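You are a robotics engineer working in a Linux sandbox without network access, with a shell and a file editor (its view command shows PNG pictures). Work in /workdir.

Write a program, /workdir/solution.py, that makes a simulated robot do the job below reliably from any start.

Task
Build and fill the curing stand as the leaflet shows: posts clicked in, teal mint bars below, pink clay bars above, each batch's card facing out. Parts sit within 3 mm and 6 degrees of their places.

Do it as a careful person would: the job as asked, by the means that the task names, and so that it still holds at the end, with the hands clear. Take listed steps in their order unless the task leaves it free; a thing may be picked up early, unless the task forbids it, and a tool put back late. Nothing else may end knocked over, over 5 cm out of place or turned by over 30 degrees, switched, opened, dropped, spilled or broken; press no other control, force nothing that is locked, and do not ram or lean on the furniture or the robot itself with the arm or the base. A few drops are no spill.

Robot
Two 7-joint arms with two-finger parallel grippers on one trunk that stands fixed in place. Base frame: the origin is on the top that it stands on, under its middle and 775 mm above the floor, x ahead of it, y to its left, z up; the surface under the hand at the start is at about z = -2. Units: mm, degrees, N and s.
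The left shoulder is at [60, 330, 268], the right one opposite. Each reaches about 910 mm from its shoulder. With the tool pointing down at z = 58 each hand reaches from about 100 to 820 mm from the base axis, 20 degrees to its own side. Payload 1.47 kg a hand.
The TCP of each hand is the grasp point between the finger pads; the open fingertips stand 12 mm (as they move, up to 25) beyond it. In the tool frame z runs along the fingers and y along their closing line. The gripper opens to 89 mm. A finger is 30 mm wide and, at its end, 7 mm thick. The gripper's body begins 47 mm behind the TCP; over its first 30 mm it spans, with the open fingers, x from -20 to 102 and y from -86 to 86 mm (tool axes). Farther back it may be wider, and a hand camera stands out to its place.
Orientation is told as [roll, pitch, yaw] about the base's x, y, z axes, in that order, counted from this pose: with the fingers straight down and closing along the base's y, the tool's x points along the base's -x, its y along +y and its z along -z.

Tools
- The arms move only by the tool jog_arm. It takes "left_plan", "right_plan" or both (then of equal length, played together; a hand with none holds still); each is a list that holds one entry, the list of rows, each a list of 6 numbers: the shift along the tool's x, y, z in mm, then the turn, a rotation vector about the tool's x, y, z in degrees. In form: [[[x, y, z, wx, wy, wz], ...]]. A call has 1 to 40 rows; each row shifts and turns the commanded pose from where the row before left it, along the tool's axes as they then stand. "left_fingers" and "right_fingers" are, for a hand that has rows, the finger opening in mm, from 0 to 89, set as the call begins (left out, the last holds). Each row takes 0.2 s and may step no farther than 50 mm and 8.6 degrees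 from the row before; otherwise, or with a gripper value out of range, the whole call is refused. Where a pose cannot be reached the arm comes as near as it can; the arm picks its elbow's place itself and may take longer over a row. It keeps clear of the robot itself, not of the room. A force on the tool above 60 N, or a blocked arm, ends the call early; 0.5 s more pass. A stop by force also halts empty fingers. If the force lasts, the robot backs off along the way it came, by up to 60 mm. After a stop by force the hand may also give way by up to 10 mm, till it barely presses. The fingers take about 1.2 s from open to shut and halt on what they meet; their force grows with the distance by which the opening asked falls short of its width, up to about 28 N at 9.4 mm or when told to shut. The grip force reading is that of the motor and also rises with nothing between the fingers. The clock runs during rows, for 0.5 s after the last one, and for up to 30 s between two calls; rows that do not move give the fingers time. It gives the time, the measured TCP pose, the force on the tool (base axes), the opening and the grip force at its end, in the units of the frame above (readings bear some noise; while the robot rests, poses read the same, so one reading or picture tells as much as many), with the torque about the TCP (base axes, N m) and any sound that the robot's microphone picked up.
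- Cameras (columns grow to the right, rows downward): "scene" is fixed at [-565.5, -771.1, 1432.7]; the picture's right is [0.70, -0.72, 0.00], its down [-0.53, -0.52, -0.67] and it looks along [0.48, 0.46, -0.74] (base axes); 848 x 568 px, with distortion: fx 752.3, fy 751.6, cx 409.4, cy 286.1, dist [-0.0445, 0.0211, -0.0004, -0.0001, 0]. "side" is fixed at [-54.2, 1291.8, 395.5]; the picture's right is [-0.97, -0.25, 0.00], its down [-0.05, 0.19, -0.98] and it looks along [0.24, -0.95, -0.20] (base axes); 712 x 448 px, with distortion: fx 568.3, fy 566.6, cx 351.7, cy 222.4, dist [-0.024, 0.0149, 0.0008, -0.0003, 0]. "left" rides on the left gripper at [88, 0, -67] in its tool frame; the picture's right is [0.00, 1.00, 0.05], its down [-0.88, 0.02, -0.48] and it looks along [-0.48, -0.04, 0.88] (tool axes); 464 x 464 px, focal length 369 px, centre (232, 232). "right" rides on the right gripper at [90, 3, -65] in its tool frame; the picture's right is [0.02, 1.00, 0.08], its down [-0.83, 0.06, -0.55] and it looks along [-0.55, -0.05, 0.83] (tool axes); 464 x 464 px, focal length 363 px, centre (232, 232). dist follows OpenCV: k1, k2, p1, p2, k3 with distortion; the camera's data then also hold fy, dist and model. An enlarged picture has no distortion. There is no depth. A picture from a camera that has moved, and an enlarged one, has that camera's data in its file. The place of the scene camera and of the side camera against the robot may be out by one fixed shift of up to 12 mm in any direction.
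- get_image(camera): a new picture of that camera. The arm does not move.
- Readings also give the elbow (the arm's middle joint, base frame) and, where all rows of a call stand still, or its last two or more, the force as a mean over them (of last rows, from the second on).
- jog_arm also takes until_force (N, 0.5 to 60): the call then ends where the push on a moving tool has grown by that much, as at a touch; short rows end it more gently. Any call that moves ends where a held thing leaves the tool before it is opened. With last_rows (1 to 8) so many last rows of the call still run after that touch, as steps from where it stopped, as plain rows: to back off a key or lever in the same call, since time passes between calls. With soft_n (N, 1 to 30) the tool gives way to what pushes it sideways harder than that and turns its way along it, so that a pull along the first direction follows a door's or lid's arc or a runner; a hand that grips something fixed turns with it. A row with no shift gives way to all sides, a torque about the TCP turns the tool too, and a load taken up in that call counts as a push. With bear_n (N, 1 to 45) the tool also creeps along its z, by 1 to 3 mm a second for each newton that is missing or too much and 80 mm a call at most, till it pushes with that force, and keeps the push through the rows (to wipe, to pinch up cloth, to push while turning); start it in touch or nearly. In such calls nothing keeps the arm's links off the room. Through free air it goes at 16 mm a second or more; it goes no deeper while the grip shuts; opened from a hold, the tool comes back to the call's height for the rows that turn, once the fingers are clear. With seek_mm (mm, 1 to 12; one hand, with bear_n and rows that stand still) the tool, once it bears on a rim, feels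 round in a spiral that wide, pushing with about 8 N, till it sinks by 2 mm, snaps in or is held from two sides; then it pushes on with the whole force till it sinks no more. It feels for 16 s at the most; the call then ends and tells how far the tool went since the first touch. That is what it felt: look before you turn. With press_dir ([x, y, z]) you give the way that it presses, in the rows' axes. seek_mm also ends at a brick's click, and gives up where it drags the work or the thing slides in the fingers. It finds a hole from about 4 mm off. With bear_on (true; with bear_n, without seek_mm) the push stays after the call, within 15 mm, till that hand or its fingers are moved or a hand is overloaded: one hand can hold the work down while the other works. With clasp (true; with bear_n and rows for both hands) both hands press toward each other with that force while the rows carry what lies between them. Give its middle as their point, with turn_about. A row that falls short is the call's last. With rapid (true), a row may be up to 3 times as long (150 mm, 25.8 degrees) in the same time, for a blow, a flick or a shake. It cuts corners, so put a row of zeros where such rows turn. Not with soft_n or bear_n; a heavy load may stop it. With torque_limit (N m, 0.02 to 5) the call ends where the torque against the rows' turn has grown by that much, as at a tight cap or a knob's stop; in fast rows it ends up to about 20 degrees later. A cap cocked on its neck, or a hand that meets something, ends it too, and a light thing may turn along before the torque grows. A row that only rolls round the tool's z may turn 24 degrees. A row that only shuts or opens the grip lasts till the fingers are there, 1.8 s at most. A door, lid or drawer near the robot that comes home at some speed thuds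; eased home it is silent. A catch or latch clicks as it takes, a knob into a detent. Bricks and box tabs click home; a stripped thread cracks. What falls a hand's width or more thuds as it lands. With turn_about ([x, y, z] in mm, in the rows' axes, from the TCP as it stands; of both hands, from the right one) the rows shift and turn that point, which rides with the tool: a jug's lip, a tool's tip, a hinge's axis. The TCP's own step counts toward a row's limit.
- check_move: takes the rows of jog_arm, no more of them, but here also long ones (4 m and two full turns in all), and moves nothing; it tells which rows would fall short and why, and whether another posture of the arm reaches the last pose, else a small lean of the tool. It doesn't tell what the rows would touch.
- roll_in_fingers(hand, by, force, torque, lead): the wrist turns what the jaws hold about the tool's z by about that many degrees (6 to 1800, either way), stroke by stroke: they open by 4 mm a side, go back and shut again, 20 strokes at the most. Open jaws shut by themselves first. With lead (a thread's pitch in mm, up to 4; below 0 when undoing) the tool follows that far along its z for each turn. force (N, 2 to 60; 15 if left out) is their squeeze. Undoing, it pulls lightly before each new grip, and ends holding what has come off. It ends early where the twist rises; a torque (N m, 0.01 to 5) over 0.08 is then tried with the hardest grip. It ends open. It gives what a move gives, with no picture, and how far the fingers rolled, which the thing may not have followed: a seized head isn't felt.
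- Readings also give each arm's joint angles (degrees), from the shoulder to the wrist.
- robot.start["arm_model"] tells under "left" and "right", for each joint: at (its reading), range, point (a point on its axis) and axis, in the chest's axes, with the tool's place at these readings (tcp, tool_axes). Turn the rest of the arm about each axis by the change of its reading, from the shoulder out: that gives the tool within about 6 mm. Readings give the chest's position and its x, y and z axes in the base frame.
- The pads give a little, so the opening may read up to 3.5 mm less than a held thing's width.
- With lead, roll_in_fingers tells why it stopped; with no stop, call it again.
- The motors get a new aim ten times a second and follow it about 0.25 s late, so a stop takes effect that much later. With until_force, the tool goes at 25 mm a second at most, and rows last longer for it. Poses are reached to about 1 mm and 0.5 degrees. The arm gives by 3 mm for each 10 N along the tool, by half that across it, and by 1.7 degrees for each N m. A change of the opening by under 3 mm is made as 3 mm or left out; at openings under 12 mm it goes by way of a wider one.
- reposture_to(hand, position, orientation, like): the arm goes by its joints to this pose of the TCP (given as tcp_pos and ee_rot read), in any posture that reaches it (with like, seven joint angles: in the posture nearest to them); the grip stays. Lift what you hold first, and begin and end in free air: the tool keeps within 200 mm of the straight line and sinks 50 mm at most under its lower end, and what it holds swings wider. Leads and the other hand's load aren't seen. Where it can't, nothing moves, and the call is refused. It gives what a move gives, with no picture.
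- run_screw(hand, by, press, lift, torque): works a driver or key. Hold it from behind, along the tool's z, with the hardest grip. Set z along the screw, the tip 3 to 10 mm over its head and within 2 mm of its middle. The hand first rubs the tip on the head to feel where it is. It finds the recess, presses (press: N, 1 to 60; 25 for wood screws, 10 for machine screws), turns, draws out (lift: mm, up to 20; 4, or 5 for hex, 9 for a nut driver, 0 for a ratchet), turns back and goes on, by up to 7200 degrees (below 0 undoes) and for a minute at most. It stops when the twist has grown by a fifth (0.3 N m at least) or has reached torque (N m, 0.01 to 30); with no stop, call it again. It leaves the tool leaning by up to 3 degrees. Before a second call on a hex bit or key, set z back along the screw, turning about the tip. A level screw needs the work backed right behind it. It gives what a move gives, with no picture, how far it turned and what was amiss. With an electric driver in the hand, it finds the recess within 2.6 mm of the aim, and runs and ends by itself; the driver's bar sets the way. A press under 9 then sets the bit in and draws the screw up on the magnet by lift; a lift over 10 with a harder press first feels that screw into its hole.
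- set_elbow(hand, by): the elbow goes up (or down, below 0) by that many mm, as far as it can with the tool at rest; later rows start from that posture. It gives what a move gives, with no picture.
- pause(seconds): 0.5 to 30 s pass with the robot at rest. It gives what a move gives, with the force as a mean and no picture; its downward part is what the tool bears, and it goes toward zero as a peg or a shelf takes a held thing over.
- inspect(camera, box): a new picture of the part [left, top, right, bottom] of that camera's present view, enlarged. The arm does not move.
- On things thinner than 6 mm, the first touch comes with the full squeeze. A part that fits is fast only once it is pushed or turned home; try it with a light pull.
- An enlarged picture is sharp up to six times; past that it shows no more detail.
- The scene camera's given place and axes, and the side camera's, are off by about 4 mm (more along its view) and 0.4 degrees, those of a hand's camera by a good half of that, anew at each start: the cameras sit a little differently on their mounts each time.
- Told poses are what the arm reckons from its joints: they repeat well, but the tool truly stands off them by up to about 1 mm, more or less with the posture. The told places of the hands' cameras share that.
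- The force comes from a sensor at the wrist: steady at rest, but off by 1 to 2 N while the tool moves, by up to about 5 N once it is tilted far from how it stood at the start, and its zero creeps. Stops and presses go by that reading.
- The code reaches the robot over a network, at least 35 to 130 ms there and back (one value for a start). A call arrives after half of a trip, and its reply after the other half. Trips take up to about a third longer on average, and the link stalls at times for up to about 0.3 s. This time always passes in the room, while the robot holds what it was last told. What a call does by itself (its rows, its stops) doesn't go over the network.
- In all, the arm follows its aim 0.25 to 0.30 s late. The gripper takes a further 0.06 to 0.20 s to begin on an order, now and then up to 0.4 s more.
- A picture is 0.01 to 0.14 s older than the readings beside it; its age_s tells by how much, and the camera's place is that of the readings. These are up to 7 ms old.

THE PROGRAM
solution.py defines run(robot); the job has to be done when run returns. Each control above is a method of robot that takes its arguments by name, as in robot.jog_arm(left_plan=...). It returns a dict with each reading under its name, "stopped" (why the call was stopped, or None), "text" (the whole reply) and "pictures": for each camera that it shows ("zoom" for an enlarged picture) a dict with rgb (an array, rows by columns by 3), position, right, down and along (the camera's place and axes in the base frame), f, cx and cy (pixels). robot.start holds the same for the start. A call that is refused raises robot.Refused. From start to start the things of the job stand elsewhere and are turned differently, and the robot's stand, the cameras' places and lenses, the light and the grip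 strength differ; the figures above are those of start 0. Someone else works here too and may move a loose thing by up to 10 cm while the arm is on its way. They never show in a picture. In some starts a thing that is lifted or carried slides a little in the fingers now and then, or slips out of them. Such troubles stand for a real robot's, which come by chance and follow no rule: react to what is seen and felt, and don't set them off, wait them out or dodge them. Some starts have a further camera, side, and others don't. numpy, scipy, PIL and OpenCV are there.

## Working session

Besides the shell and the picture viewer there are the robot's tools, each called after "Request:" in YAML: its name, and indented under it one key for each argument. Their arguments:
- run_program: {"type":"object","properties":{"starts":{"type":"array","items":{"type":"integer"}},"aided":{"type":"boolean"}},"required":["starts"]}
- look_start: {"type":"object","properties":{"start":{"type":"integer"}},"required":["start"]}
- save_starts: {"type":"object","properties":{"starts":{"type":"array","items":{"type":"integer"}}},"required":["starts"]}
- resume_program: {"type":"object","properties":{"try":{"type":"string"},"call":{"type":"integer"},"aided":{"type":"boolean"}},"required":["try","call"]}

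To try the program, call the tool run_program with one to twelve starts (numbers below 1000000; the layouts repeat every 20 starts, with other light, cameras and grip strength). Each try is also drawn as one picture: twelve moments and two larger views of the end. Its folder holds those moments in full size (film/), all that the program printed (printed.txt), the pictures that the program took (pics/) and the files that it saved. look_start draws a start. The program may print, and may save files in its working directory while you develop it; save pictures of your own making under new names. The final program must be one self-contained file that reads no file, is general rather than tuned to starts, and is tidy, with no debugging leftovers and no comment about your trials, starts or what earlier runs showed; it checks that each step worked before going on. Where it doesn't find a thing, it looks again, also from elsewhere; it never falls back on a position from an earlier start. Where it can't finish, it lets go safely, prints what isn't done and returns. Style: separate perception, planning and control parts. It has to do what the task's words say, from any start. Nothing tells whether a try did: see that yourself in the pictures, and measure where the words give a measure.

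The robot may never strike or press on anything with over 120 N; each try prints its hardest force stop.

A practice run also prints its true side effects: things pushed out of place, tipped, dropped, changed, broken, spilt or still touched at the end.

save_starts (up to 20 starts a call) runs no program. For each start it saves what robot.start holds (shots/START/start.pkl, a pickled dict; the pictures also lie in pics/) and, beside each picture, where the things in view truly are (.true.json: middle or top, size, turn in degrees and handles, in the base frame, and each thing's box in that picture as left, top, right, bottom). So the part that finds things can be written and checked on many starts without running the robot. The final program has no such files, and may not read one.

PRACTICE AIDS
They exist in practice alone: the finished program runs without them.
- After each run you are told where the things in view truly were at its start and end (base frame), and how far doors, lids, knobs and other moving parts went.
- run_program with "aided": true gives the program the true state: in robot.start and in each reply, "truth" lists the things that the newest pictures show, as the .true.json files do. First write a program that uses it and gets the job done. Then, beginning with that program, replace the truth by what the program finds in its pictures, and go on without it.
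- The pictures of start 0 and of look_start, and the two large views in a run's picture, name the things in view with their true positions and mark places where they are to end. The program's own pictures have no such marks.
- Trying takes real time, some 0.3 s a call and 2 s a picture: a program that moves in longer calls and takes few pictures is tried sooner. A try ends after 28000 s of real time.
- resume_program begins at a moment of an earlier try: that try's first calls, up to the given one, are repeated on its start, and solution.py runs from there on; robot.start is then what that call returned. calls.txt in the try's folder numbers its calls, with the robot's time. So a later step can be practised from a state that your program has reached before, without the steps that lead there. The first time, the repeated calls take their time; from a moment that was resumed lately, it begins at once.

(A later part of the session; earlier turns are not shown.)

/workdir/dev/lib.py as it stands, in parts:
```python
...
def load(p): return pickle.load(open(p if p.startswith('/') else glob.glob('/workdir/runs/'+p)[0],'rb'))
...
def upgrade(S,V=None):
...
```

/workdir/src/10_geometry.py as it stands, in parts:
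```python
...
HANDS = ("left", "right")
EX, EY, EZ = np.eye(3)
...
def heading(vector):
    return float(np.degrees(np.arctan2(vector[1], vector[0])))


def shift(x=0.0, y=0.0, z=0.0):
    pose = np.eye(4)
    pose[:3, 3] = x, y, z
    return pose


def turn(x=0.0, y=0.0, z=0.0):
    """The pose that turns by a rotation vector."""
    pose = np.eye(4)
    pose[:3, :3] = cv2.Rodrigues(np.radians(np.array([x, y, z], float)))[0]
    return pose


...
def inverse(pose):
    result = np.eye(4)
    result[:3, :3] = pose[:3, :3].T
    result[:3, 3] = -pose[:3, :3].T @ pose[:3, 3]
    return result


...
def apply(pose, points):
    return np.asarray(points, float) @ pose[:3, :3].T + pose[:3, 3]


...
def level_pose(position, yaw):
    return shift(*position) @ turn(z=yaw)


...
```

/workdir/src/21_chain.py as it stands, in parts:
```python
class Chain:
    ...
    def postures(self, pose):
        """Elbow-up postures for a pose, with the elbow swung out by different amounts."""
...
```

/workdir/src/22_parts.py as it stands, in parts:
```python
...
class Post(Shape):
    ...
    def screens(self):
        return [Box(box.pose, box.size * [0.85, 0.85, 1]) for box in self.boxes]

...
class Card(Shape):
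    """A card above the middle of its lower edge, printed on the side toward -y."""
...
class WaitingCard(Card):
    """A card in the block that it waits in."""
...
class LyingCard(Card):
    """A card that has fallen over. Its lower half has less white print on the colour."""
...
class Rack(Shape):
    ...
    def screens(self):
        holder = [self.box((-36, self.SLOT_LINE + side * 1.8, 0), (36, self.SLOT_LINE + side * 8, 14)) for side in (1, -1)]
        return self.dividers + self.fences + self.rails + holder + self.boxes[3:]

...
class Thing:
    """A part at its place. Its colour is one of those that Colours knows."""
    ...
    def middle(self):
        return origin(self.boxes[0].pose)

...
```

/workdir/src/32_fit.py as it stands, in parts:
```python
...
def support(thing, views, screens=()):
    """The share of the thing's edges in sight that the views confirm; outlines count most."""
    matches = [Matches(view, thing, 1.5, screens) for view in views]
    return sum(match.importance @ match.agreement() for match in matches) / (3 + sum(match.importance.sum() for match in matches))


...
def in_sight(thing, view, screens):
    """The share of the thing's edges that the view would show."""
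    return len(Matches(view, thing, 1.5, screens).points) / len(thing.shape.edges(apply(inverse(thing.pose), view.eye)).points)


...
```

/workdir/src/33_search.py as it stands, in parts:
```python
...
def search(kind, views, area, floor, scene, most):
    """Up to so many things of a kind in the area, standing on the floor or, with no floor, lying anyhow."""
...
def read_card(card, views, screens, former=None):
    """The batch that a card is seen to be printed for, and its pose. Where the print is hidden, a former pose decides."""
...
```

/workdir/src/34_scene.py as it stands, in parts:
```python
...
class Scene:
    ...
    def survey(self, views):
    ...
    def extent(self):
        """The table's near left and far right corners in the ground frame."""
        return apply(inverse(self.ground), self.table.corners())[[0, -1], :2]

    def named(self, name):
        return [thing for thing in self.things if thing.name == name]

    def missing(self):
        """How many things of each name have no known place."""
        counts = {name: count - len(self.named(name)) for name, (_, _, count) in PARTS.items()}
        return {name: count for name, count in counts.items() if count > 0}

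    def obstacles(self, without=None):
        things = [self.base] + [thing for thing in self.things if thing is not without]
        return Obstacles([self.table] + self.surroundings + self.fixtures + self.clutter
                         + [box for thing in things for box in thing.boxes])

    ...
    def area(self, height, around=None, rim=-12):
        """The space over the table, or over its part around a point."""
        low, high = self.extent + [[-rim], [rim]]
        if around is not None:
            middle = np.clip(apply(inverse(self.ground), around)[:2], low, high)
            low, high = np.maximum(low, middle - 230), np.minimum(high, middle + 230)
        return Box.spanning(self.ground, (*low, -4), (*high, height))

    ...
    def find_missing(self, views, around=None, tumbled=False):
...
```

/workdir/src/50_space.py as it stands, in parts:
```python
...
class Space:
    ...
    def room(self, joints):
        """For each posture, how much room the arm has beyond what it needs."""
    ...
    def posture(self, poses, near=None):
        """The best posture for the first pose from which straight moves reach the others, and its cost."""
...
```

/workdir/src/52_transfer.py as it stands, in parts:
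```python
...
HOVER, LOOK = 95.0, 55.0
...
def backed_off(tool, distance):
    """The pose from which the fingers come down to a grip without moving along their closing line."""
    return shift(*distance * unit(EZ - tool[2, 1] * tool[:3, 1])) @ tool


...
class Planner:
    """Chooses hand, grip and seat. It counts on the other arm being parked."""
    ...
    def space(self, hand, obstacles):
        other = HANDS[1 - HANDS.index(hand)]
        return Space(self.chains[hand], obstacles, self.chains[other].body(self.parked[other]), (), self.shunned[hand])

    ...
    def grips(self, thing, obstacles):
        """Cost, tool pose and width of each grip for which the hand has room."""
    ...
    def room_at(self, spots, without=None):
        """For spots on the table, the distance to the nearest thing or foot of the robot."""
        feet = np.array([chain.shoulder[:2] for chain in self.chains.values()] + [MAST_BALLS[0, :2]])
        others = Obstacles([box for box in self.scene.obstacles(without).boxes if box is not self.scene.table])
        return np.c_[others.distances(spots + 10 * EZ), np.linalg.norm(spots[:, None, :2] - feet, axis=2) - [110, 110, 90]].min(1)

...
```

```bash
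cd /workdir && cat dev/lib.py dev/tail_log.py dev/t_stroke.py dev/x_drop.py; cat /tmp/a.py; cat dev/ed.py
```

```text
import glob,pickle,sys,os,time
_skip=os.environ.get('SKIP','')
for _f in sorted(glob.glob('/workdir/src/*.py')):
    exec(compile(open(_f).read(),_f,'exec'))
np.set_printoptions(precision=2,suppress=True,linewidth=170)
def load_data(path):
    D=pickle.load(open(path,'rb')); mounts={}; V=[]
    for tag,hand,d in D['views']:
        v=View.__new__(View); v.__dict__.update(d); v.mount=mounts.setdefault(hand,Mount(d['mount'])) if hand else Mount(); v.tag=tag; v.hand=hand; V.append(v)
    D['views']=V; D['mounts']=mounts; D['start']=int(path.split('start')[1].split('/')[0]); return D
def data_paths():
    d={}
    for p in sorted(glob.glob('/workdir/runs/*/data.pkl')): d[int(p.split('start')[1].split('/')[0])]=p
    return dict(sorted(d.items()))
def sheet(ims,cols,name='v/a.png',sc=1.0):
    h,w=ims[0].shape[:2]; ims=[cv2.resize(i if i.ndim==3 else np.dstack([i]*3),(int(w*sc),int(h*sc)),interpolation=cv2.INTER_AREA if sc<1 else cv2.INTER_CUBIC) for i in ims]
    while len(ims)%cols: ims.append(ims[0]*0)
    cv2.imwrite('/workdir/'+name,np.vstack([np.hstack(ims[i:i+cols]) for i in range(0,len(ims),cols)])[:,:,::-1])
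def load_cal(s):
    D=load_data(data_paths()[s]); pose,scale,corr=pickle.load(open('/workdir/dev/cal.pkl','rb'))[s]
    for h in corr: D['mounts'][h].correction=corr[h]
    D['base']=Thing('base',Base(scale),'wood',pose); return D
def overlay(v,things,sc=1.0,boxes=()):
    im=cv2.resize(v.rgb,None,fx=sc,fy=sc,interpolation=cv2.INTER_CUBIC)
    for t in things:
        m=Matches(v,t,1.5)
        for q,a in zip((m.pixels+.5)*sc-.5,m.agreement()): cv2.circle(im,tuple((q*8).round().astype(int)),8,(255,255,0) if a>.5 else (255,0,255),-1,cv2.LINE_AA,3)
    for b in boxes:
        c=(v.project(b.corners())+.5)*sc-.5
        if abs(c).max()>5000: continue
        for i in range(8):
            for k in (1,2,4):
                if not i&k: cv2.line(im,tuple((c[i]*8).astype(int)),tuple((c[i|k]*8).astype(int)),(0,160,255),1,cv2.LINE_AA,3)
    return im
import types as _types
_m=_types.ModuleType('sol'); _m.__dict__.update(globals()); sys.modules['sol']=_m
def load(p): return pickle.load(open(p if p.startswith('/') else glob.glob('/workdir/runs/'+p)[0],'rb'))
_st=pickle.load(open('/workdir/shots/0/start.pkl','rb')); CHAINS={h:Chain(_st['arm_model'][h],np.array(_st['chest position'])) for h in HANDS}
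def upgrade(S,V=None):
    if not hasattr(S,'surroundings'):
        S.last_held={}; lo,hi=S.extent; S.table=Box.spanning(S.ground,(lo[0]+2.7,lo[1],-40),(hi[0]-2.7,hi[1],0)); (left,_),(right,back)=S.extent
        S.surroundings=[S.wall]+[Box.spanning(S.ground,(e+np.sign(e)*g,-900,-100),(3*e,back,t)) for e in (left,right) for g,t in ((35,-22),(270,160))]
        for b in [b for b in S.clutter if b.size[0]>3*b.size[1] and b.size[2]<20]:
            S.clutter.remove(b); S.fixtures+=[w.moved(b.pose@shift(z=-3*S.scale[2])) for w in WaitingCard(S.scale).block_walls]
        for n in S.missing():
            if 'card' in n: S.last_held[n]=S.base.pose
    return S


import pickle, time, traceback, types, zlib, base64, sys as _sys
np.set_printoptions(precision=1, suppress=True, linewidth=200)
_run = run
_S = {'n': 0, 'truth': [], 'calls': 0, 'log': [], 't': 0}
_m = types.ModuleType('sol'); _m.__dict__.update(globals()); _sys.modules['sol'] = _m
for _c in list(globals().values()):
    if isinstance(_c, type) and _c.__module__ == __name__: _c.__module__ = 'sol'
View.__getstate__ = lambda v: {k: x for k, x in v.__dict__.items() if k not in ('clear', 'smooth', 'colours')}
RESUME = None
def _overlay(v, things, screens=()):
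    im = v.rgb.copy()
    for t in things:
        m = Matches(v, t, 1.5, screens)
        for q, a in zip(m.pixels, m.agreement()): cv2.circle(im, tuple((q*8).round().astype(int)), 8, (255,255,0) if a > .5 else (255,0,255), -1, cv2.LINE_AA, 3)
    return im
def run(robot):
    g = globals(); t0 = time.time()
    state = pickle.loads(zlib.decompress(base64.b64decode(RESUME))) if RESUME else None
    if state:
        for k, v in state['start'].items(): robot.start.setdefault(k, v)
        _S['calls'] = state['call']
    for n in ('get_image', 'inspect', 'jog_arm', 'reposture_to', 'pause', 'check_move', 'set_elbow'):
        def w(f, n=n):
            def h(**k):
                try: r = f(**k)
                except robot.Refused as e:
                    _S['log'].append((_S['calls'], n, k, str(e)))
                    print('   REFUSED', n, _S['calls'], str(e)[:200]); raise
                _S['calls'] += 1
                _S['log'].append((_S['calls'], n, k, {a: b for a, b in r.items() if a != 'pictures'}))
                if 'truth' in r and n in ('get_image', 'inspect'): _S['truth'] = r['truth']
                if 'time' in r: _S['t'] = r['time']
                hd = [l for l in r['text'].split('\n') if l.startswith('heard')]
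                if hd or (r.get('stopped') and 'as much as was asked' not in r['stopped']): print('   !!', n, _S['calls'], '' if 'as much as' in str(r.get('stopped')) else r.get('stopped'), hd)
                if 'seek_mm' in k: print('   seek', [l for l in r['text'].split('\n') if not l.startswith(('left', 'right', 'time', 'chest'))])
                return r
            return h
        setattr(robot, n, w(getattr(robot, n)))
    bf = g['best_fit']; fih = g['fit_in_hand']
    def fit_in_hand(thing, view, screens, pads):
        f = fih(thing, view, screens, pads)
        return report(support(f, [view], screens), f, thing, [view], screens, None, pads)[1]
    g['fit_in_hand'] = fit_in_hand
    def best_fit(thing, views, screens, *a):
        return report(*bf(thing, views, screens, *a), thing, views, screens, *a)
    def report(r, f, thing, views, screens, *a):
        who = _sys._getframe(2).f_code.co_name
        if who in ('confirm', 'check_hold'):
            who2 = _sys._getframe(3).f_code.co_name; e = ''
            tt = [x for x in _S['truth'] if thing.name.replace(' bar', ' soap') in x['name'] and 'centre' in x]
            if tt and len(views) == 1 and thing.name != 'post':
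                c = apply(f.pose, np.array({'upper shelf': [0,-8,10.5], 'post': [0,0,-40.5]}.get(f.name, [0,0,21*('card' in f.name)]))*f.shape.scale)
                x = min(tt, key=lambda x: np.linalg.norm(c-x['centre'])); e = 'err %s tilt %s' % (c-x['centre'], x['tilt'])
            _S['n'] += 1
            print('   fit%d' % _S['n'], who2, thing.name, len(views), '%.2f' % r, step_between(thing.pose, f.pose), e)
            if len(views) == 1 and who2 != 'update':
                cv2.imwrite('f%03d.jpg' % _S['n'], _overlay(views[0], [f], screens)[:, :, ::-1])
                pickle.dump((views, thing, screens, a), open('f%03d.pkl' % _S['n'], 'wb'))
        return r, f
    g['best_fit'] = best_fit
    sty = g['staying']
    def staying(thing, views, screens):
        r = sty(thing, views, screens); f = _sys._getframe(1)
        if f.f_code.co_name == 'is_between_fingers': print('   close', thing.name, '%.2f' % r, 'needed %.2f' % f.f_locals['needed'], 'LOW' * int(r <= f.f_locals['needed']))
        return r
    g['staying'] = staying
    prs = g['press']
    def press(arm, force, done):
        n = len(_S['log']); prs(arm, force, done)
        F = np.array([r[arm.hand + '_force'] for _, _, _, r in _S['log'][n:]])
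        print('   press', len(F), 'Fz %.0f side %.0f' % (F[:, 2].max(), np.linalg.norm(F[:, :2], axis=1).max()), done())
    g['press'] = press
    ft = g['fit']
    def fit(thing, views, spread, *a, **k):
        f = ft(thing, views, spread, *a, **k)
        if spread is ARM_ERROR: print('   rack', step_between(thing.pose, f.pose), '%.2f' % support(f, views, a[-1]))
        return f
    g['fit'] = fit
    def wrapm(cls, n, before=None, after=None):
        f = getattr(cls, n)
        def h(self, *a, **k):
            if before: before(self, *a, **k)
            r = f(self, *a, **k)
            if after: after(self, r, *a, **k)
            return r
        setattr(cls, n, h)
    wrapm(Transfer, 'take', lambda s, *a, **k: print('TAKE', s.thing.name, s.arm.hand, s.thing.position.round(), 'w%.0f slant %.0f cost %.1f' % (s.width, slant(s.picking.reach.tool), s.picking.cost), 'call', _S['calls'], 't', _S['t'], 'real %.0f' % (time.time()-t0)))
    def snap(job, *a, **k):
        pickle.dump(dict(scene=job.scene, busy=job.busy_hand, call=_S['calls'], mounts=[a.mount.correction for a in job.rig.arms], joints=[a.joints for a in job.rig.arms],
                         start={k: v for k, v in robot.start.items() if k in ('arm_model', 'chest position')}), open('state%04d.pkl' % _S['calls'], 'wb'))
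    wrapm(Job, 'step', snap)
    def sl(s, r, pose, *a, **k):
        if 'until_force' in k and r['stopped']: print('   touch', _sys._getframe(2).f_code.co_name, 'rest', (origin(s.pose)-origin(pose)), 'F', s.force, 'w', s.opening)
        elif not s.is_at(pose, 2.5) and 'bear_n' not in k and _sys._getframe(2).f_code.co_name != 'press': print('   OFF', _sys._getframe(2).f_code.co_name, _S['calls'], step_between(pose, s.pose), s.joints, s.force)
    wrapm(Arm, 'slide', None, sl)
    def rt(s, r, start, goal, shape, *a):
        if r is None or len(r) > 3:
            _S['n'] += 1; print('   ROUTE r%03d' % _S['n'], r and len(r), start, goal); pickle.dump((s, start, goal, shape), open('r%03d.pkl' % _S['n'], 'wb'))
    wrapm(Space, 'route', None, rt)
    wrapm(Trouble, '__init__', lambda s, *a: print('   TROUBLE', _S['calls'], *a))
    for k, f in list(SEATING.items()):
        def h(arm, thing, held, tool, depth, *a, f=f):
            r = f(arm, thing, held, tool, depth, *a); print('   seat', r, step_between(tool, arm.pose), 'F', arm.force); return r
        SEATING[k] = h
    def fb(s, views, around=None, tumbled=False):
        if not tumbled and _S.get('sv'):
            _S['n'] += 1; print('  saved s%03d' % _S['n']); pickle.dump((s, views, around), open('s%03d.pkl' % _S['n'], 'wb'))
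        elif not tumbled: pickle.dump((s, views, around), open('survey.pkl', 'wb'))
        _S['sv'] = 1
    wrapm(Scene, 'find_missing', fb, lambda s, r, views, around=None, tumbled=False: print('  searched', len(views), around, tumbled, 'missing', s.missing()))
    wrapm(Lookout, 'get_to_know', None, lambda s, sc: print('SCENE', sc.scale.round(3).tolist(), sc.base.position, [step_between(np.eye(4), a.mount.correction) for a in s.rig.arms], len(sc.clutter), 'real %.0f' % (time.time()-t0)))
    if state:
        def known(s):
            for arm, c in zip(s.rig.arms, state['mounts']): arm.mount.correction = c
            _S['sv'] = 1; s.pilot.adopt(state['scene']); return state['scene']
        Lookout.get_to_know = known
    try: g.get('experiment', _run)(robot)
    except Exception: traceback.print_exc(file=_sys.stdout)
    if _S['truth']:
        tt = {}
        for _, n, _, r in _S['log'][-40:]:
            for x in (r.get('truth') or [] if not isinstance(r, str) else []): tt[x['name']] = x
        for x in robot.get_image(camera='scene').get('truth') or []: tt[x['name']] = x
        print('TILTS', [(k, x['tilt']) for k, x in tt.items()])
    pickle.dump(_S['log'], open('log.pkl', 'wb'))
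    print('END t', _S['t'], 'real %.0f' % (time.time()-t0), 'cpu %.0f' % time.process_time())
    print(' ' * 3000)
exec(open('/workdir/dev/lib.py').read())
np.set_printoptions(precision=0)
def sim(S,t,seats):
    P=Planner(S,CHAINS,{h:[] for h in HANDS}); o=''
    for i in range(9):
        t0=time.time(); m=P.next_move([t],seats,'left',0); dt=time.time()-t0
        if not m: o+=' NONE %.0fs'%dt; break
        if isinstance(m,Stroke):
            o+=' | %s %s %d sl%d %.0fs'%(m.hand[0],(t.at(m.goal).middle-t.middle)[:2],wrap(heading(m.goal[:3,0])-heading(t.pose[:3,0])),slant(m.reach.tool),dt); t.pose=m.goal
        else:
            q=P.placing(m.hand,m.thing,inverse(m.reach.tool)@m.thing.lifted,m.width,m.seats); m.thing.pose=q.goal
            o+=' | take %s %s sl%d>%d %.1f %.0fs'%(m.thing.name,m.hand[0],slant(m.reach.tool),slant(q.reach.tool),m.cost,dt)
            if q.seat.rack: break
    return o
if __name__=='__main__':
  S,V,a=load('024_start20/s073.pkl'); upgrade(S); S.find_missing(V,a); S.find_missing(V,a,True)
  t=min(S.things,key=lambda t:np.linalg.norm(t.position-[502,-28,7])); print(sim(S,t,seats_for('post',S)))
  for f in sorted(glob.glob('/workdir/runs/025_*/d0*.pkl')):
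    S,V,p,tt=load(f); upgrade(S)
    for k,x in tt.items():
        if 'card' in k:
            S.find_fallen_card(Thing(k,Card(S.scale),'streak'),V,p)
            print(f[18:-4],x['tilt'],S.named(k) and sim(S,S.named(k)[0],seats_for('mint card',S)),flush=True)
def experiment(robot):
    job = Job(robot); job.scene = scene = job.lookout.get_to_know(); pilot = job.pilot
    rng = np.random.default_rng(int(abs(scene.base.position[0]) * 100))
    def snap():
        pickle.dump(dict(scene=job.scene, busy=job.busy_hand, call=_S['calls'], mounts=[a.mount.correction for a in job.rig.arms], joints=[a.joints for a in job.rig.arms],
                         start={k: v for k, v in robot.start.items() if k in ('arm_model', 'chest position')}), open('state%04d.pkl' % _S['calls'], 'wb'))
    for name in ('mint card', 'clay card', 'post', 'post'):
        loose = [t for t in scene.named(name) if t.pose[2, 2] > 0.9]
        pk = pilot.planner.next_move(loose[-1:], seats_for(name.replace('clay', 'mint'), scene), 'right', 0)
        if not pk or pk.thing.name != name: print('X no pick', name); continue
        T = Transfer(pilot, pk); arm = T.arm; bo = arm.back_off
        h = rng.uniform(20, 95); side = rng.random() < 0.4
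        def drop(distance, gently):
            bo(95 if side else h, gently=15)
            if side: arm.slide(shift(*rng.uniform(-50, 50, 2), 40) @ arm.aim)
            arm.load = []; arm.slide(raised(arm.aim, 20), opening=T.width + 8, stride=5)
        arm.back_off = drop
        try: T.take(0.5)
        except (Trouble, Slip): pass
        del arm.back_off
        p = origin(arm.pose); arm.slide(raised(arm.aim, 60))
        views = job.lookout.views_around(np.r_[p[:2], scene.floor + 40])
        tt = {}
        for _, n, _, r in _S['log'][-12:]:
            for x in (r.get('truth') or [] if not isinstance(r, str) else []):
                if name.split()[-1] in x['name'] and np.linalg.norm(np.array(x['centre'][:2]) - p[:2]) < 200: tt[x['name']] = x
        pickle.dump((scene, views, p, tt), open('d%04d.pkl' % _S['calls'], 'wb'))
        print('X drop', name, _S['calls'], 'h %.0f' % h, side, p.round(), [(k, x['centre'], x['yaw'], x['tilt']) for k, x in tt.items()])
        snap()
__name__='x'; exec(open('/workdir/dev/t_stroke.py').read())
S,V,a=load('024_start20/s073.pkl'); upgrade(S); S.find_missing(V,a); S.find_missing(V,a,True)
t=min(S.things,key=lambda t:np.linalg.norm(t.position-[502,-28,7])); P=Planner(S,CHAINS,{h:[] for h in HANDS}); sp=StrokePlanner(P,t,seats_for('post',S))
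print(len(sp.goals),[(round(c,1),round(slant(x))) for c,x in sp.touches(28)],[(round(c,1),round(slant(x))) for c,x in sp.touches(0)],[m[0][:2] for m in sp.moves() if sp.is_free(*m[:2])])
print(apply(inverse(S.ground),[t.position,t.middle]),apply(inverse(S.ground),S.fixtures[0].corners())[[0,1,4,5]],[apply(inverse(S.ground),p.position) for p in S.named('post')])
fs={int(f.split('start')[1].split('/')[0])%20:f for f in sorted(glob.glob('/workdir/runs/0[12]*/state00*.pkl')+glob.glob('/workdir/runs/0[12]*/state010*.pkl'))}
for s,f in sorted(fs.items()):
    S=upgrade(load(f)['scene']); P=Planner(S,CHAINS,{h:[] for h in HANDS}); t=S.named('mint card')[0]; t.pose=t.pose@turn(x=90); t.shape=LyingCard(S.scale)
    sp=StrokePlanner(P,t,seats_for('mint card',S)); g=[apply(inverse(S.ground),x[0]) for x in sp.goals]
    print(s,S.extent.ravel(),[apply(inverse(S.ground),c.shoulder)[:2] for c in CHAINS.values()],'L',[round(x[1]) for x in g if x[0]<0],'R',[round(x[1]) for x in g if x[0]>0])
def sub(p,*pairs):
    p='/workdir/src/'+p; s=open(p).read()
    for a,b in zip(pairs[::2],pairs[1::2]):
        assert a in s,(p,a); s=s.replace(a,b)
    open(p,'w').write(s)
def between(p,a,b,new):
    p='/workdir/src/'+p; s=open(p).read(); i=s.index(a); j=s.index(b,i) if b else len(s); open(p,'w').write(s[:i]+new+s[j:])
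```

```bash
cd /workdir && ls runs/*/survey.pkl | wc -l && cat > dev/t_surveys.py <<'E'
exec(open('/workdir/dev/lib.py').read())
fs={int(f.split('start')[1].split('/')[0]):f for f in sorted(glob.glob('/workdir/runs/*/survey.pkl'))}
part=int(sys.argv[1])
for i,(s,f) in enumerate(sorted(fs.items())):
    if i%2!=part: continue
    try: S,V,a=load(f)
    except Exception as e: print(s,'load',e); continue
    upgrade(S); S.last_held={}; t0=time.time(); S.find_missing(V); m=S.missing(); S.find_missing(V,tumbled=True)
    print(s,f[14:28],m,S.missing(),'%.0fs'%(time.time()-t0), 'min support %.2f'%min(support(t,V,S.screens(t)) for t in S.things),flush=True)
E
(OMP_NUM_THREADS=1 python3 dev/t_surveys.py 0 > /tmp/s0.txt 2>&1 &  OMP_NUM_THREADS=1 python3 dev/t_surveys.py 1 > /tmp/s1.txt 2>&1; wait); cat /tmp/s0.txt /tmp/s1.txt
```

```text
41
0 025_start0/sur {} {} 19s min support 0.73
3 025_start3/sur {} {} 19s min support 0.75
5 025_start5/sur {} {} 21s min support 0.70
7 020_start7/sur {} {} 19s min support 0.72
10 018_start10/su {} {} 21s min support 0.75
12 018_start12/su {} {} 17s min support 0.79
14 020_start14/su {} {} 21s min support 0.76
16 025_start16/su {} {} 22s min support 0.66
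18 025_start18/su {} {} 26s min support 0.58
20 024_start20/su {} {} 21s min support 0.70
24 024_start24/su {} {} 17s min support 0.77
28 024_start28/su {} {} 21s min support 0.81
33 024_start33/su {} {} 17s min support 0.71
2 018_start2/sur {} {} 19s min support 0.74
4 018_start4/sur {} {} 22s min support 0.66
6 018_start6/sur {} {} 23s min support 0.70
9 025_start9/sur {} {} 19s min support 0.78
11 018_start11/su {} {} 18s min support 0.75
13 025_start13/su {} {} 23s min support 0.77
15 020_start15/su {} {} 22s min support 0.74
17 020_start17/su {} {} 20s min support 0.72
19 020_start19/su {'clay card': 1} {'clay card': 1} 22s min support 0.75
21 024_start21/su {} {} 18s min support 0.78
25 024_start25/su {} {} 19s min support 0.71
29 024_start29/su {} {} 19s min support 0.77
```

```bash
cd /workdir && grep -n "searched" runs/020_start19/printed.txt | head -5; cat > /tmp/b.py <<'E'
exec(open('/workdir/dev/lib.py').read())
S,V,a=load('020_start19/survey.pkl'); upgrade(S); S.last_held={}; S.find_missing(V)
kind = Thing("card", WaitingCard(S.scale), "streak")
r=search(kind,V,S.area(70),S.floor,S,2)
print(S.named('mint card')[0].position)
for f in r: print(f.position, support(f,V,S.screens()), read_card(f,V,S.screens())[0])
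S2=load(sorted(glob.glob('/workdir/runs/020_start19/state*.pkl'))[1])['scene']
c=S2.named('clay card')[0]; print(c.position,[round(in_sight(c,v,S.screens()),2) for v in V],support(c,V,S.screens()),read_card(c,V,S.screens())[0])
E
python3 /tmp/b.py
```

```text
1:  searched 19 None False missing {'clay card': 1}
2:  searched 19 None True missing {'clay card': 1}
23:  searched 10 None False missing {}
24:  searched 10 None True missing {}
48:  searched 4 [308.2 -22.7  32.4] False missing {}
[464.85 212.63  -2.67]
[ 553.19 -607.98   -3.55] 0.8409164718557085 None
[ 552.95 -607.75   -3.61] [0.0, 0.0, 0.0, 0.0, 0.0, 0.0, 0.0, 0.0, 0.8, 0.7, 0.8, 0.0, 0.0, 0.79, 0.0, 0.0, 0.0, 0.0, 0.0] 0.8421999140440769 None
```

```bash
cd /workdir && cat > /tmp/b.py <<'E'
exec(open('/workdir/dev/lib.py').read())
np.set_printoptions(precision=0)
print(CHAINS['left'].limits.tolist())
fs={int(f.split('start')[1].split('/')[0])%20:f for f in sorted(glob.glob('/workdir/runs/0[12]*/state00*.pkl')+glob.glob('/workdir/runs/0[12]*/state010*.pkl'))}
for s in (3,9,13,16,19,5,11,17):
    S=upgrade(load(fs[s])['scene']); P=Planner(S,CHAINS,{h:[] for h in HANDS}); t=S.named('mint card')[0]
    flat = (shift(LyingCard.OVERHANG - Card.HEIGHT * S.scale[2], 0, 1) @ turn(y=90) @ turn(z=-90))
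    print(s,S.extent.ravel(),[apply(inverse(S.ground),c.shoulder)[:2] for c in CHAINS.values()])
    x,h=(S.extent[1,0],'right') if s not in (5,11,17) else (S.extent[0,0],'left')
    for y in (-500,-400,-300,-200):
        card=Thing(t.name, LyingCard(S.scale), "card", S.ground @ level_pose((x, y, 0), heading((x, 0))) @ flat); o=[]
        for c,tool,w in P.grips(card,S.obstacles(t)):
            J=CHAINS[h].postures(tool); sp=P.space(h,S.obstacles(t))
            o.append((round(c,1),round(np.linalg.norm(apply(tool,-150*EZ)-CHAINS[h].shoulder)),len(J),J[:1],sp.room(J)[:1] if len(J) else None,round(sp.posture([backed_off(tool,HOVER),tool])[1],1)))
        print('  ',y,round(P.room_at(card.middle[None])[0]),o)
E
python3 /tmp/b.py
```

```text
[[-175.0, 175.0], [-116.0, 118.0], [-175.0, 175.0], [-3.0, 181.0], [-175.0, 175.0], [-95.0, 178.0], [-175.0, 175.0]]
3 [-624. -519.  624.  351.] [array([-543., -363.]), array([ 114., -424.])]
   -500 54 [(np.float64(3.0), 629, 9, array([[-91.,  63.,   0.,  54.,  -4., 104., -96.]]), array([66.]), inf), (np.float64(3.0), 629, 9, array([[-91.,  63.,   0.,  54.,  -4., 104.,  84.]]), array([66.]), inf)]
   -400 54 [(np.float64(3.0), 625, 9, array([[-83.,  62.,   0.,  57.,   1., 104., -88.]]), array([66.]), inf), (np.float64(3.0), 625, 9, array([[-83.,  62.,   0.,  57.,   1., 104.,  92.]]), array([66.]), inf)]
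   -300 54 [(np.float64(3.0), 637, 9, array([[-74.,  65.,   0.,  50.,   7., 106., -80.]]), array([66.]), inf), (np.float64(3.0), 637, 9, array([[-74.,  65.,   0.,  50.,   7., 106., 100.]]), array([66.]), inf)]
   -200 54 [(np.float64(3.0), 664, 0, array([], shape=(0, 7), dtype=float64), None, inf), (np.float64(3.0), 664, 0, array([], shape=(0, 7), dtype=float64), None, inf)]
9 [-672. -558.  675.  378.] [array([-495., -417.]), array([ 163., -472.])]
   -500 55 [(np.float64(2.8), 626, 9, array([[-88.,  62.,   0.,  56.,  -2., 105., -92.]]), array([68.]), inf), (np.float64(2.8), 626, 9, array([[-88.,  62.,   0.,  56.,  -2., 105.,  88.]]), array([68.]), inf)]
   -400 55 [(np.float64(2.8), 629, 9, array([[-79.,  63.,   0.,  54.,   4., 105., -85.]]), array([68.]), inf), (np.float64(2.8), 629, 9, array([[-79.,  63.,   0.,  54.,   4., 105.,  95.]]), array([68.]), inf)]
   -300 55 [(np.float64(2.8), 648, 9, array([[-71.,  71.,   0.,  39.,  10., 111., -76.]]), array([45.]), inf), (np.float64(2.8), 648, 9, array([[-71.,  71.,   0.,  39.,  10., 111., 104.]]), array([45.]), inf)]
   -200 55 [(np.float64(2.8), 682, 0, array([], shape=(0, 7), dtype=float64), None, inf), (np.float64(2.8), 682, 0, array([], shape=(0, 7), dtype=float64), None, inf)]
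13 [-606. -750.  606.  306.] [array([-525.,  -52.]), array([ -43., -503.])]
   -500 56 [(np.float64(2.8), 758, 0, array([], shape=(0, 7), dtype=float64), None, inf), (np.float64(2.8), 758, 0, array([], shape=(0, 7), dtype=float64), None, inf)]
   -400 56 [(np.float64(2.8), 765, 0, array([], shape=(0, 7), dtype=float64), None, inf), (np.float64(2.8), 765, 0, array([], shape=(0, 7), dtype=float64), None, inf)]
   -300 56 [(np.float64(2.8), 785, 0, array([], shape=(0, 7), dtype=float64), None, inf), (np.float64(2.8), 785, 0, array([], shape=(0, 7), dtype=float64), None, inf)]
   -200 56 [(np.float64(2.8), 817, 0, array([], shape=(0, 7), dtype=float64), None, inf), (np.float64(2.8), 817, 0, array([], shape=(0, 7), dtype=float64), None, inf)]
16 [-660. -546.  660.  369.] [array([-581.,  -23.]), array([-111., -486.])]
   -500 55 [(np.float64(2.8), 881, 0, array([], shape=(0, 7), dtype=float64), None, inf), (np.float64(2.8), 881, 0, array([], shape=(0, 7), dtype=float64), None, inf)]
   -400 55 [(np.float64(2.8), 885, 0, array([], shape=(0, 7), dtype=float64), None, inf), (np.float64(2.8), 885, 0, array([], shape=(0, 7), dtype=float64), None, inf)]
   -300 55 [(np.float64(2.8), 900, 0, array([], shape=(0, 7), dtype=float64), None, inf), (np.float64(2.8), 900, 0, array([], shape=(0, 7), dtype=float64), None, inf)]
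   -200 55 [(np.float64(2.8), 926, 0, array([], shape=(0, 7), dtype=float64), None, inf), (np.float64(2.8), 926, 0, array([], shape=(0, 7), dtype=float64), None, inf)]
19 [-648. -555.  648.  378.] [array([-573., -380.]), array([  84., -451.])]
   -500 56 [(np.float64(2.8), 678, 0, array([], shape=(0, 7), dtype=float64), None, inf), (np.float64(2.8), 678, 0, array([], shape=(0, 7), dtype=float64), None, inf)]
   -400 56 [(np.float64(2.8), 678, 0, array([], shape=(0, 7), dtype=float64), None, inf), (np.float64(2.8), 678, 0, array([], shape=(0, 7), dtype=float64), None, inf)]
   -300 56 [(np.float64(2.8), 693, 0, array([], shape=(0, 7), dtype=float64), None, inf), (np.float64(2.8), 693, 0, array([], shape=(0, 7), dtype=float64), None, inf)]
   -200 56 [(np.float64(2.8), 721, 0, array([], shape=(0, 7), dtype=float64), None, inf), (np.float64(2.8), 721, 0, array([], shape=(0, 7), dtype=float64), None, inf)]
5 [-600. -498.  603.  339.] [array([-123., -360.]), array([ 536., -332.])]
   -500 53 [(np.float64(3.4), 609, 9, array([[-100.,   56.,    0.,   66.,   -8.,   99.,   80.]]), array([64.]), inf), (np.float64(3.4), 609, 9, array([[-100.,   56.,    0.,   66.,   -8.,   99., -100.]]), array([64.]), inf)]
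   -400 53 [(np.float64(3.4), 594, 9, array([[-91.,  53.,   0.,  72.,  -2.,  97.,  87.]]), array([64.]), inf), (np.float64(3.4), 594, 9, array([[-91.,  53.,   0.,  72.,  -2.,  97., -93.]]), array([64.]), inf)]
   -300 53 [(np.float64(3.4), 595, 9, array([[-82.,  53.,   0.,  72.,   4.,  97.,  94.]]), array([64.]), inf), (np.float64(3.4), 595, 9, array([[-82.,  53.,   0.,  72.,   4.,  97., -86.]]), array([64.]), inf)]
   -200 53 [(np.float64(3.4), 614, 9, array([[-74.,  57.,   0.,  64.,   9., 100., 102.]]), array([64.]), inf), (np.float64(3.4), 614, 9, array([[-74.,  57.,   0.,  64.,   9., 100., -78.]]), array([64.]), inf)]
11 [-678. -519.  675.  357.] [array([-163., -391.]), array([ 496., -429.])]
   -500 57 [(np.float64(2.8), 636, 9, array([[-102.,   65.,    0.,   49.,   -6.,  107.,   81.]]), array([70.]), inf), (np.float64(2.8), 636, 9, array([[-102.,   65.,    0.,   49.,   -6.,  107.,  -99.]]), array([70.]), inf)]
   -400 57 [(np.float64(2.8), 627, 9, array([[-94.,  62.,   0.,  55.,  -1., 105.,  89.]]), array([70.]), inf), (np.float64(2.8), 627, 9, array([[-94.,  62.,   0.,  55.,  -1., 105., -91.]]), array([70.]), inf)]
   -300 57 [(np.float64(2.8), 633, 9, array([[-86.,  64.,   0.,  51.,   5., 107.,  97.]]), array([70.]), inf), (np.float64(2.8), 633, 9, array([[-86.,  64.,   0.,  51.,   5., 107., -83.]]), array([70.]), inf)]
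   -200 57 [(np.float64(2.8), 655, 3, array([[-78.,  80.,   0.,  23.,  11., 118., 107.]]), array([-21.]), inf), (np.float64(2.8), 655, 3, array([[-78.,  80.,   0.,  23.,  11., 118., -73.]]), array([-21.]), inf)]
17 [-648. -543.  648.  372.] [array([-189., -441.]), array([ 468., -385.])]
   -500 56 [(np.float64(2.8), 575, 9, array([[-91.,  48.,   0.,  80.,  -4.,  94.,  86.]]), array([70.]), np.float64(0.0)), (np.float64(2.8), 575, 9, array([[-91.,  48.,   0.,  80.,  -4.,  94., -94.]]), array([70.]), np.float64(0.0))]
   -400 56 [(np.float64(2.8), 573, 9, array([[-81.,  48.,   0.,  81.,   3.,  93.,  93.]]), array([70.]), np.float64(0.0)), (np.float64(2.8), 573, 9, array([[-81.,  48.,   0.,  81.,   3.,  93., -87.]]), array([70.]), np.float64(0.0))]
   -300 56 [(np.float64(2.8), 589, 9, array([[-73.,  51.,   0.,  75.,   8.,  95., 100.]]), array([70.]), inf), (np.float64(2.8), 589, 9, array([[-73.,  51.,   0.,  75.,   8.,  95., -80.]]), array([70.]), inf)]
   -200 56 [(np.float64(2.8), 620, 9, array([[-64.,  58.,   0.,  63.,  14.,  99., 108.]]), array([70.]), inf), (np.float64(2.8), 620, 9, array([[-64.,  58.,   0.,  63.,  14.,  99., -72.]]), array([70.]), inf)]
```

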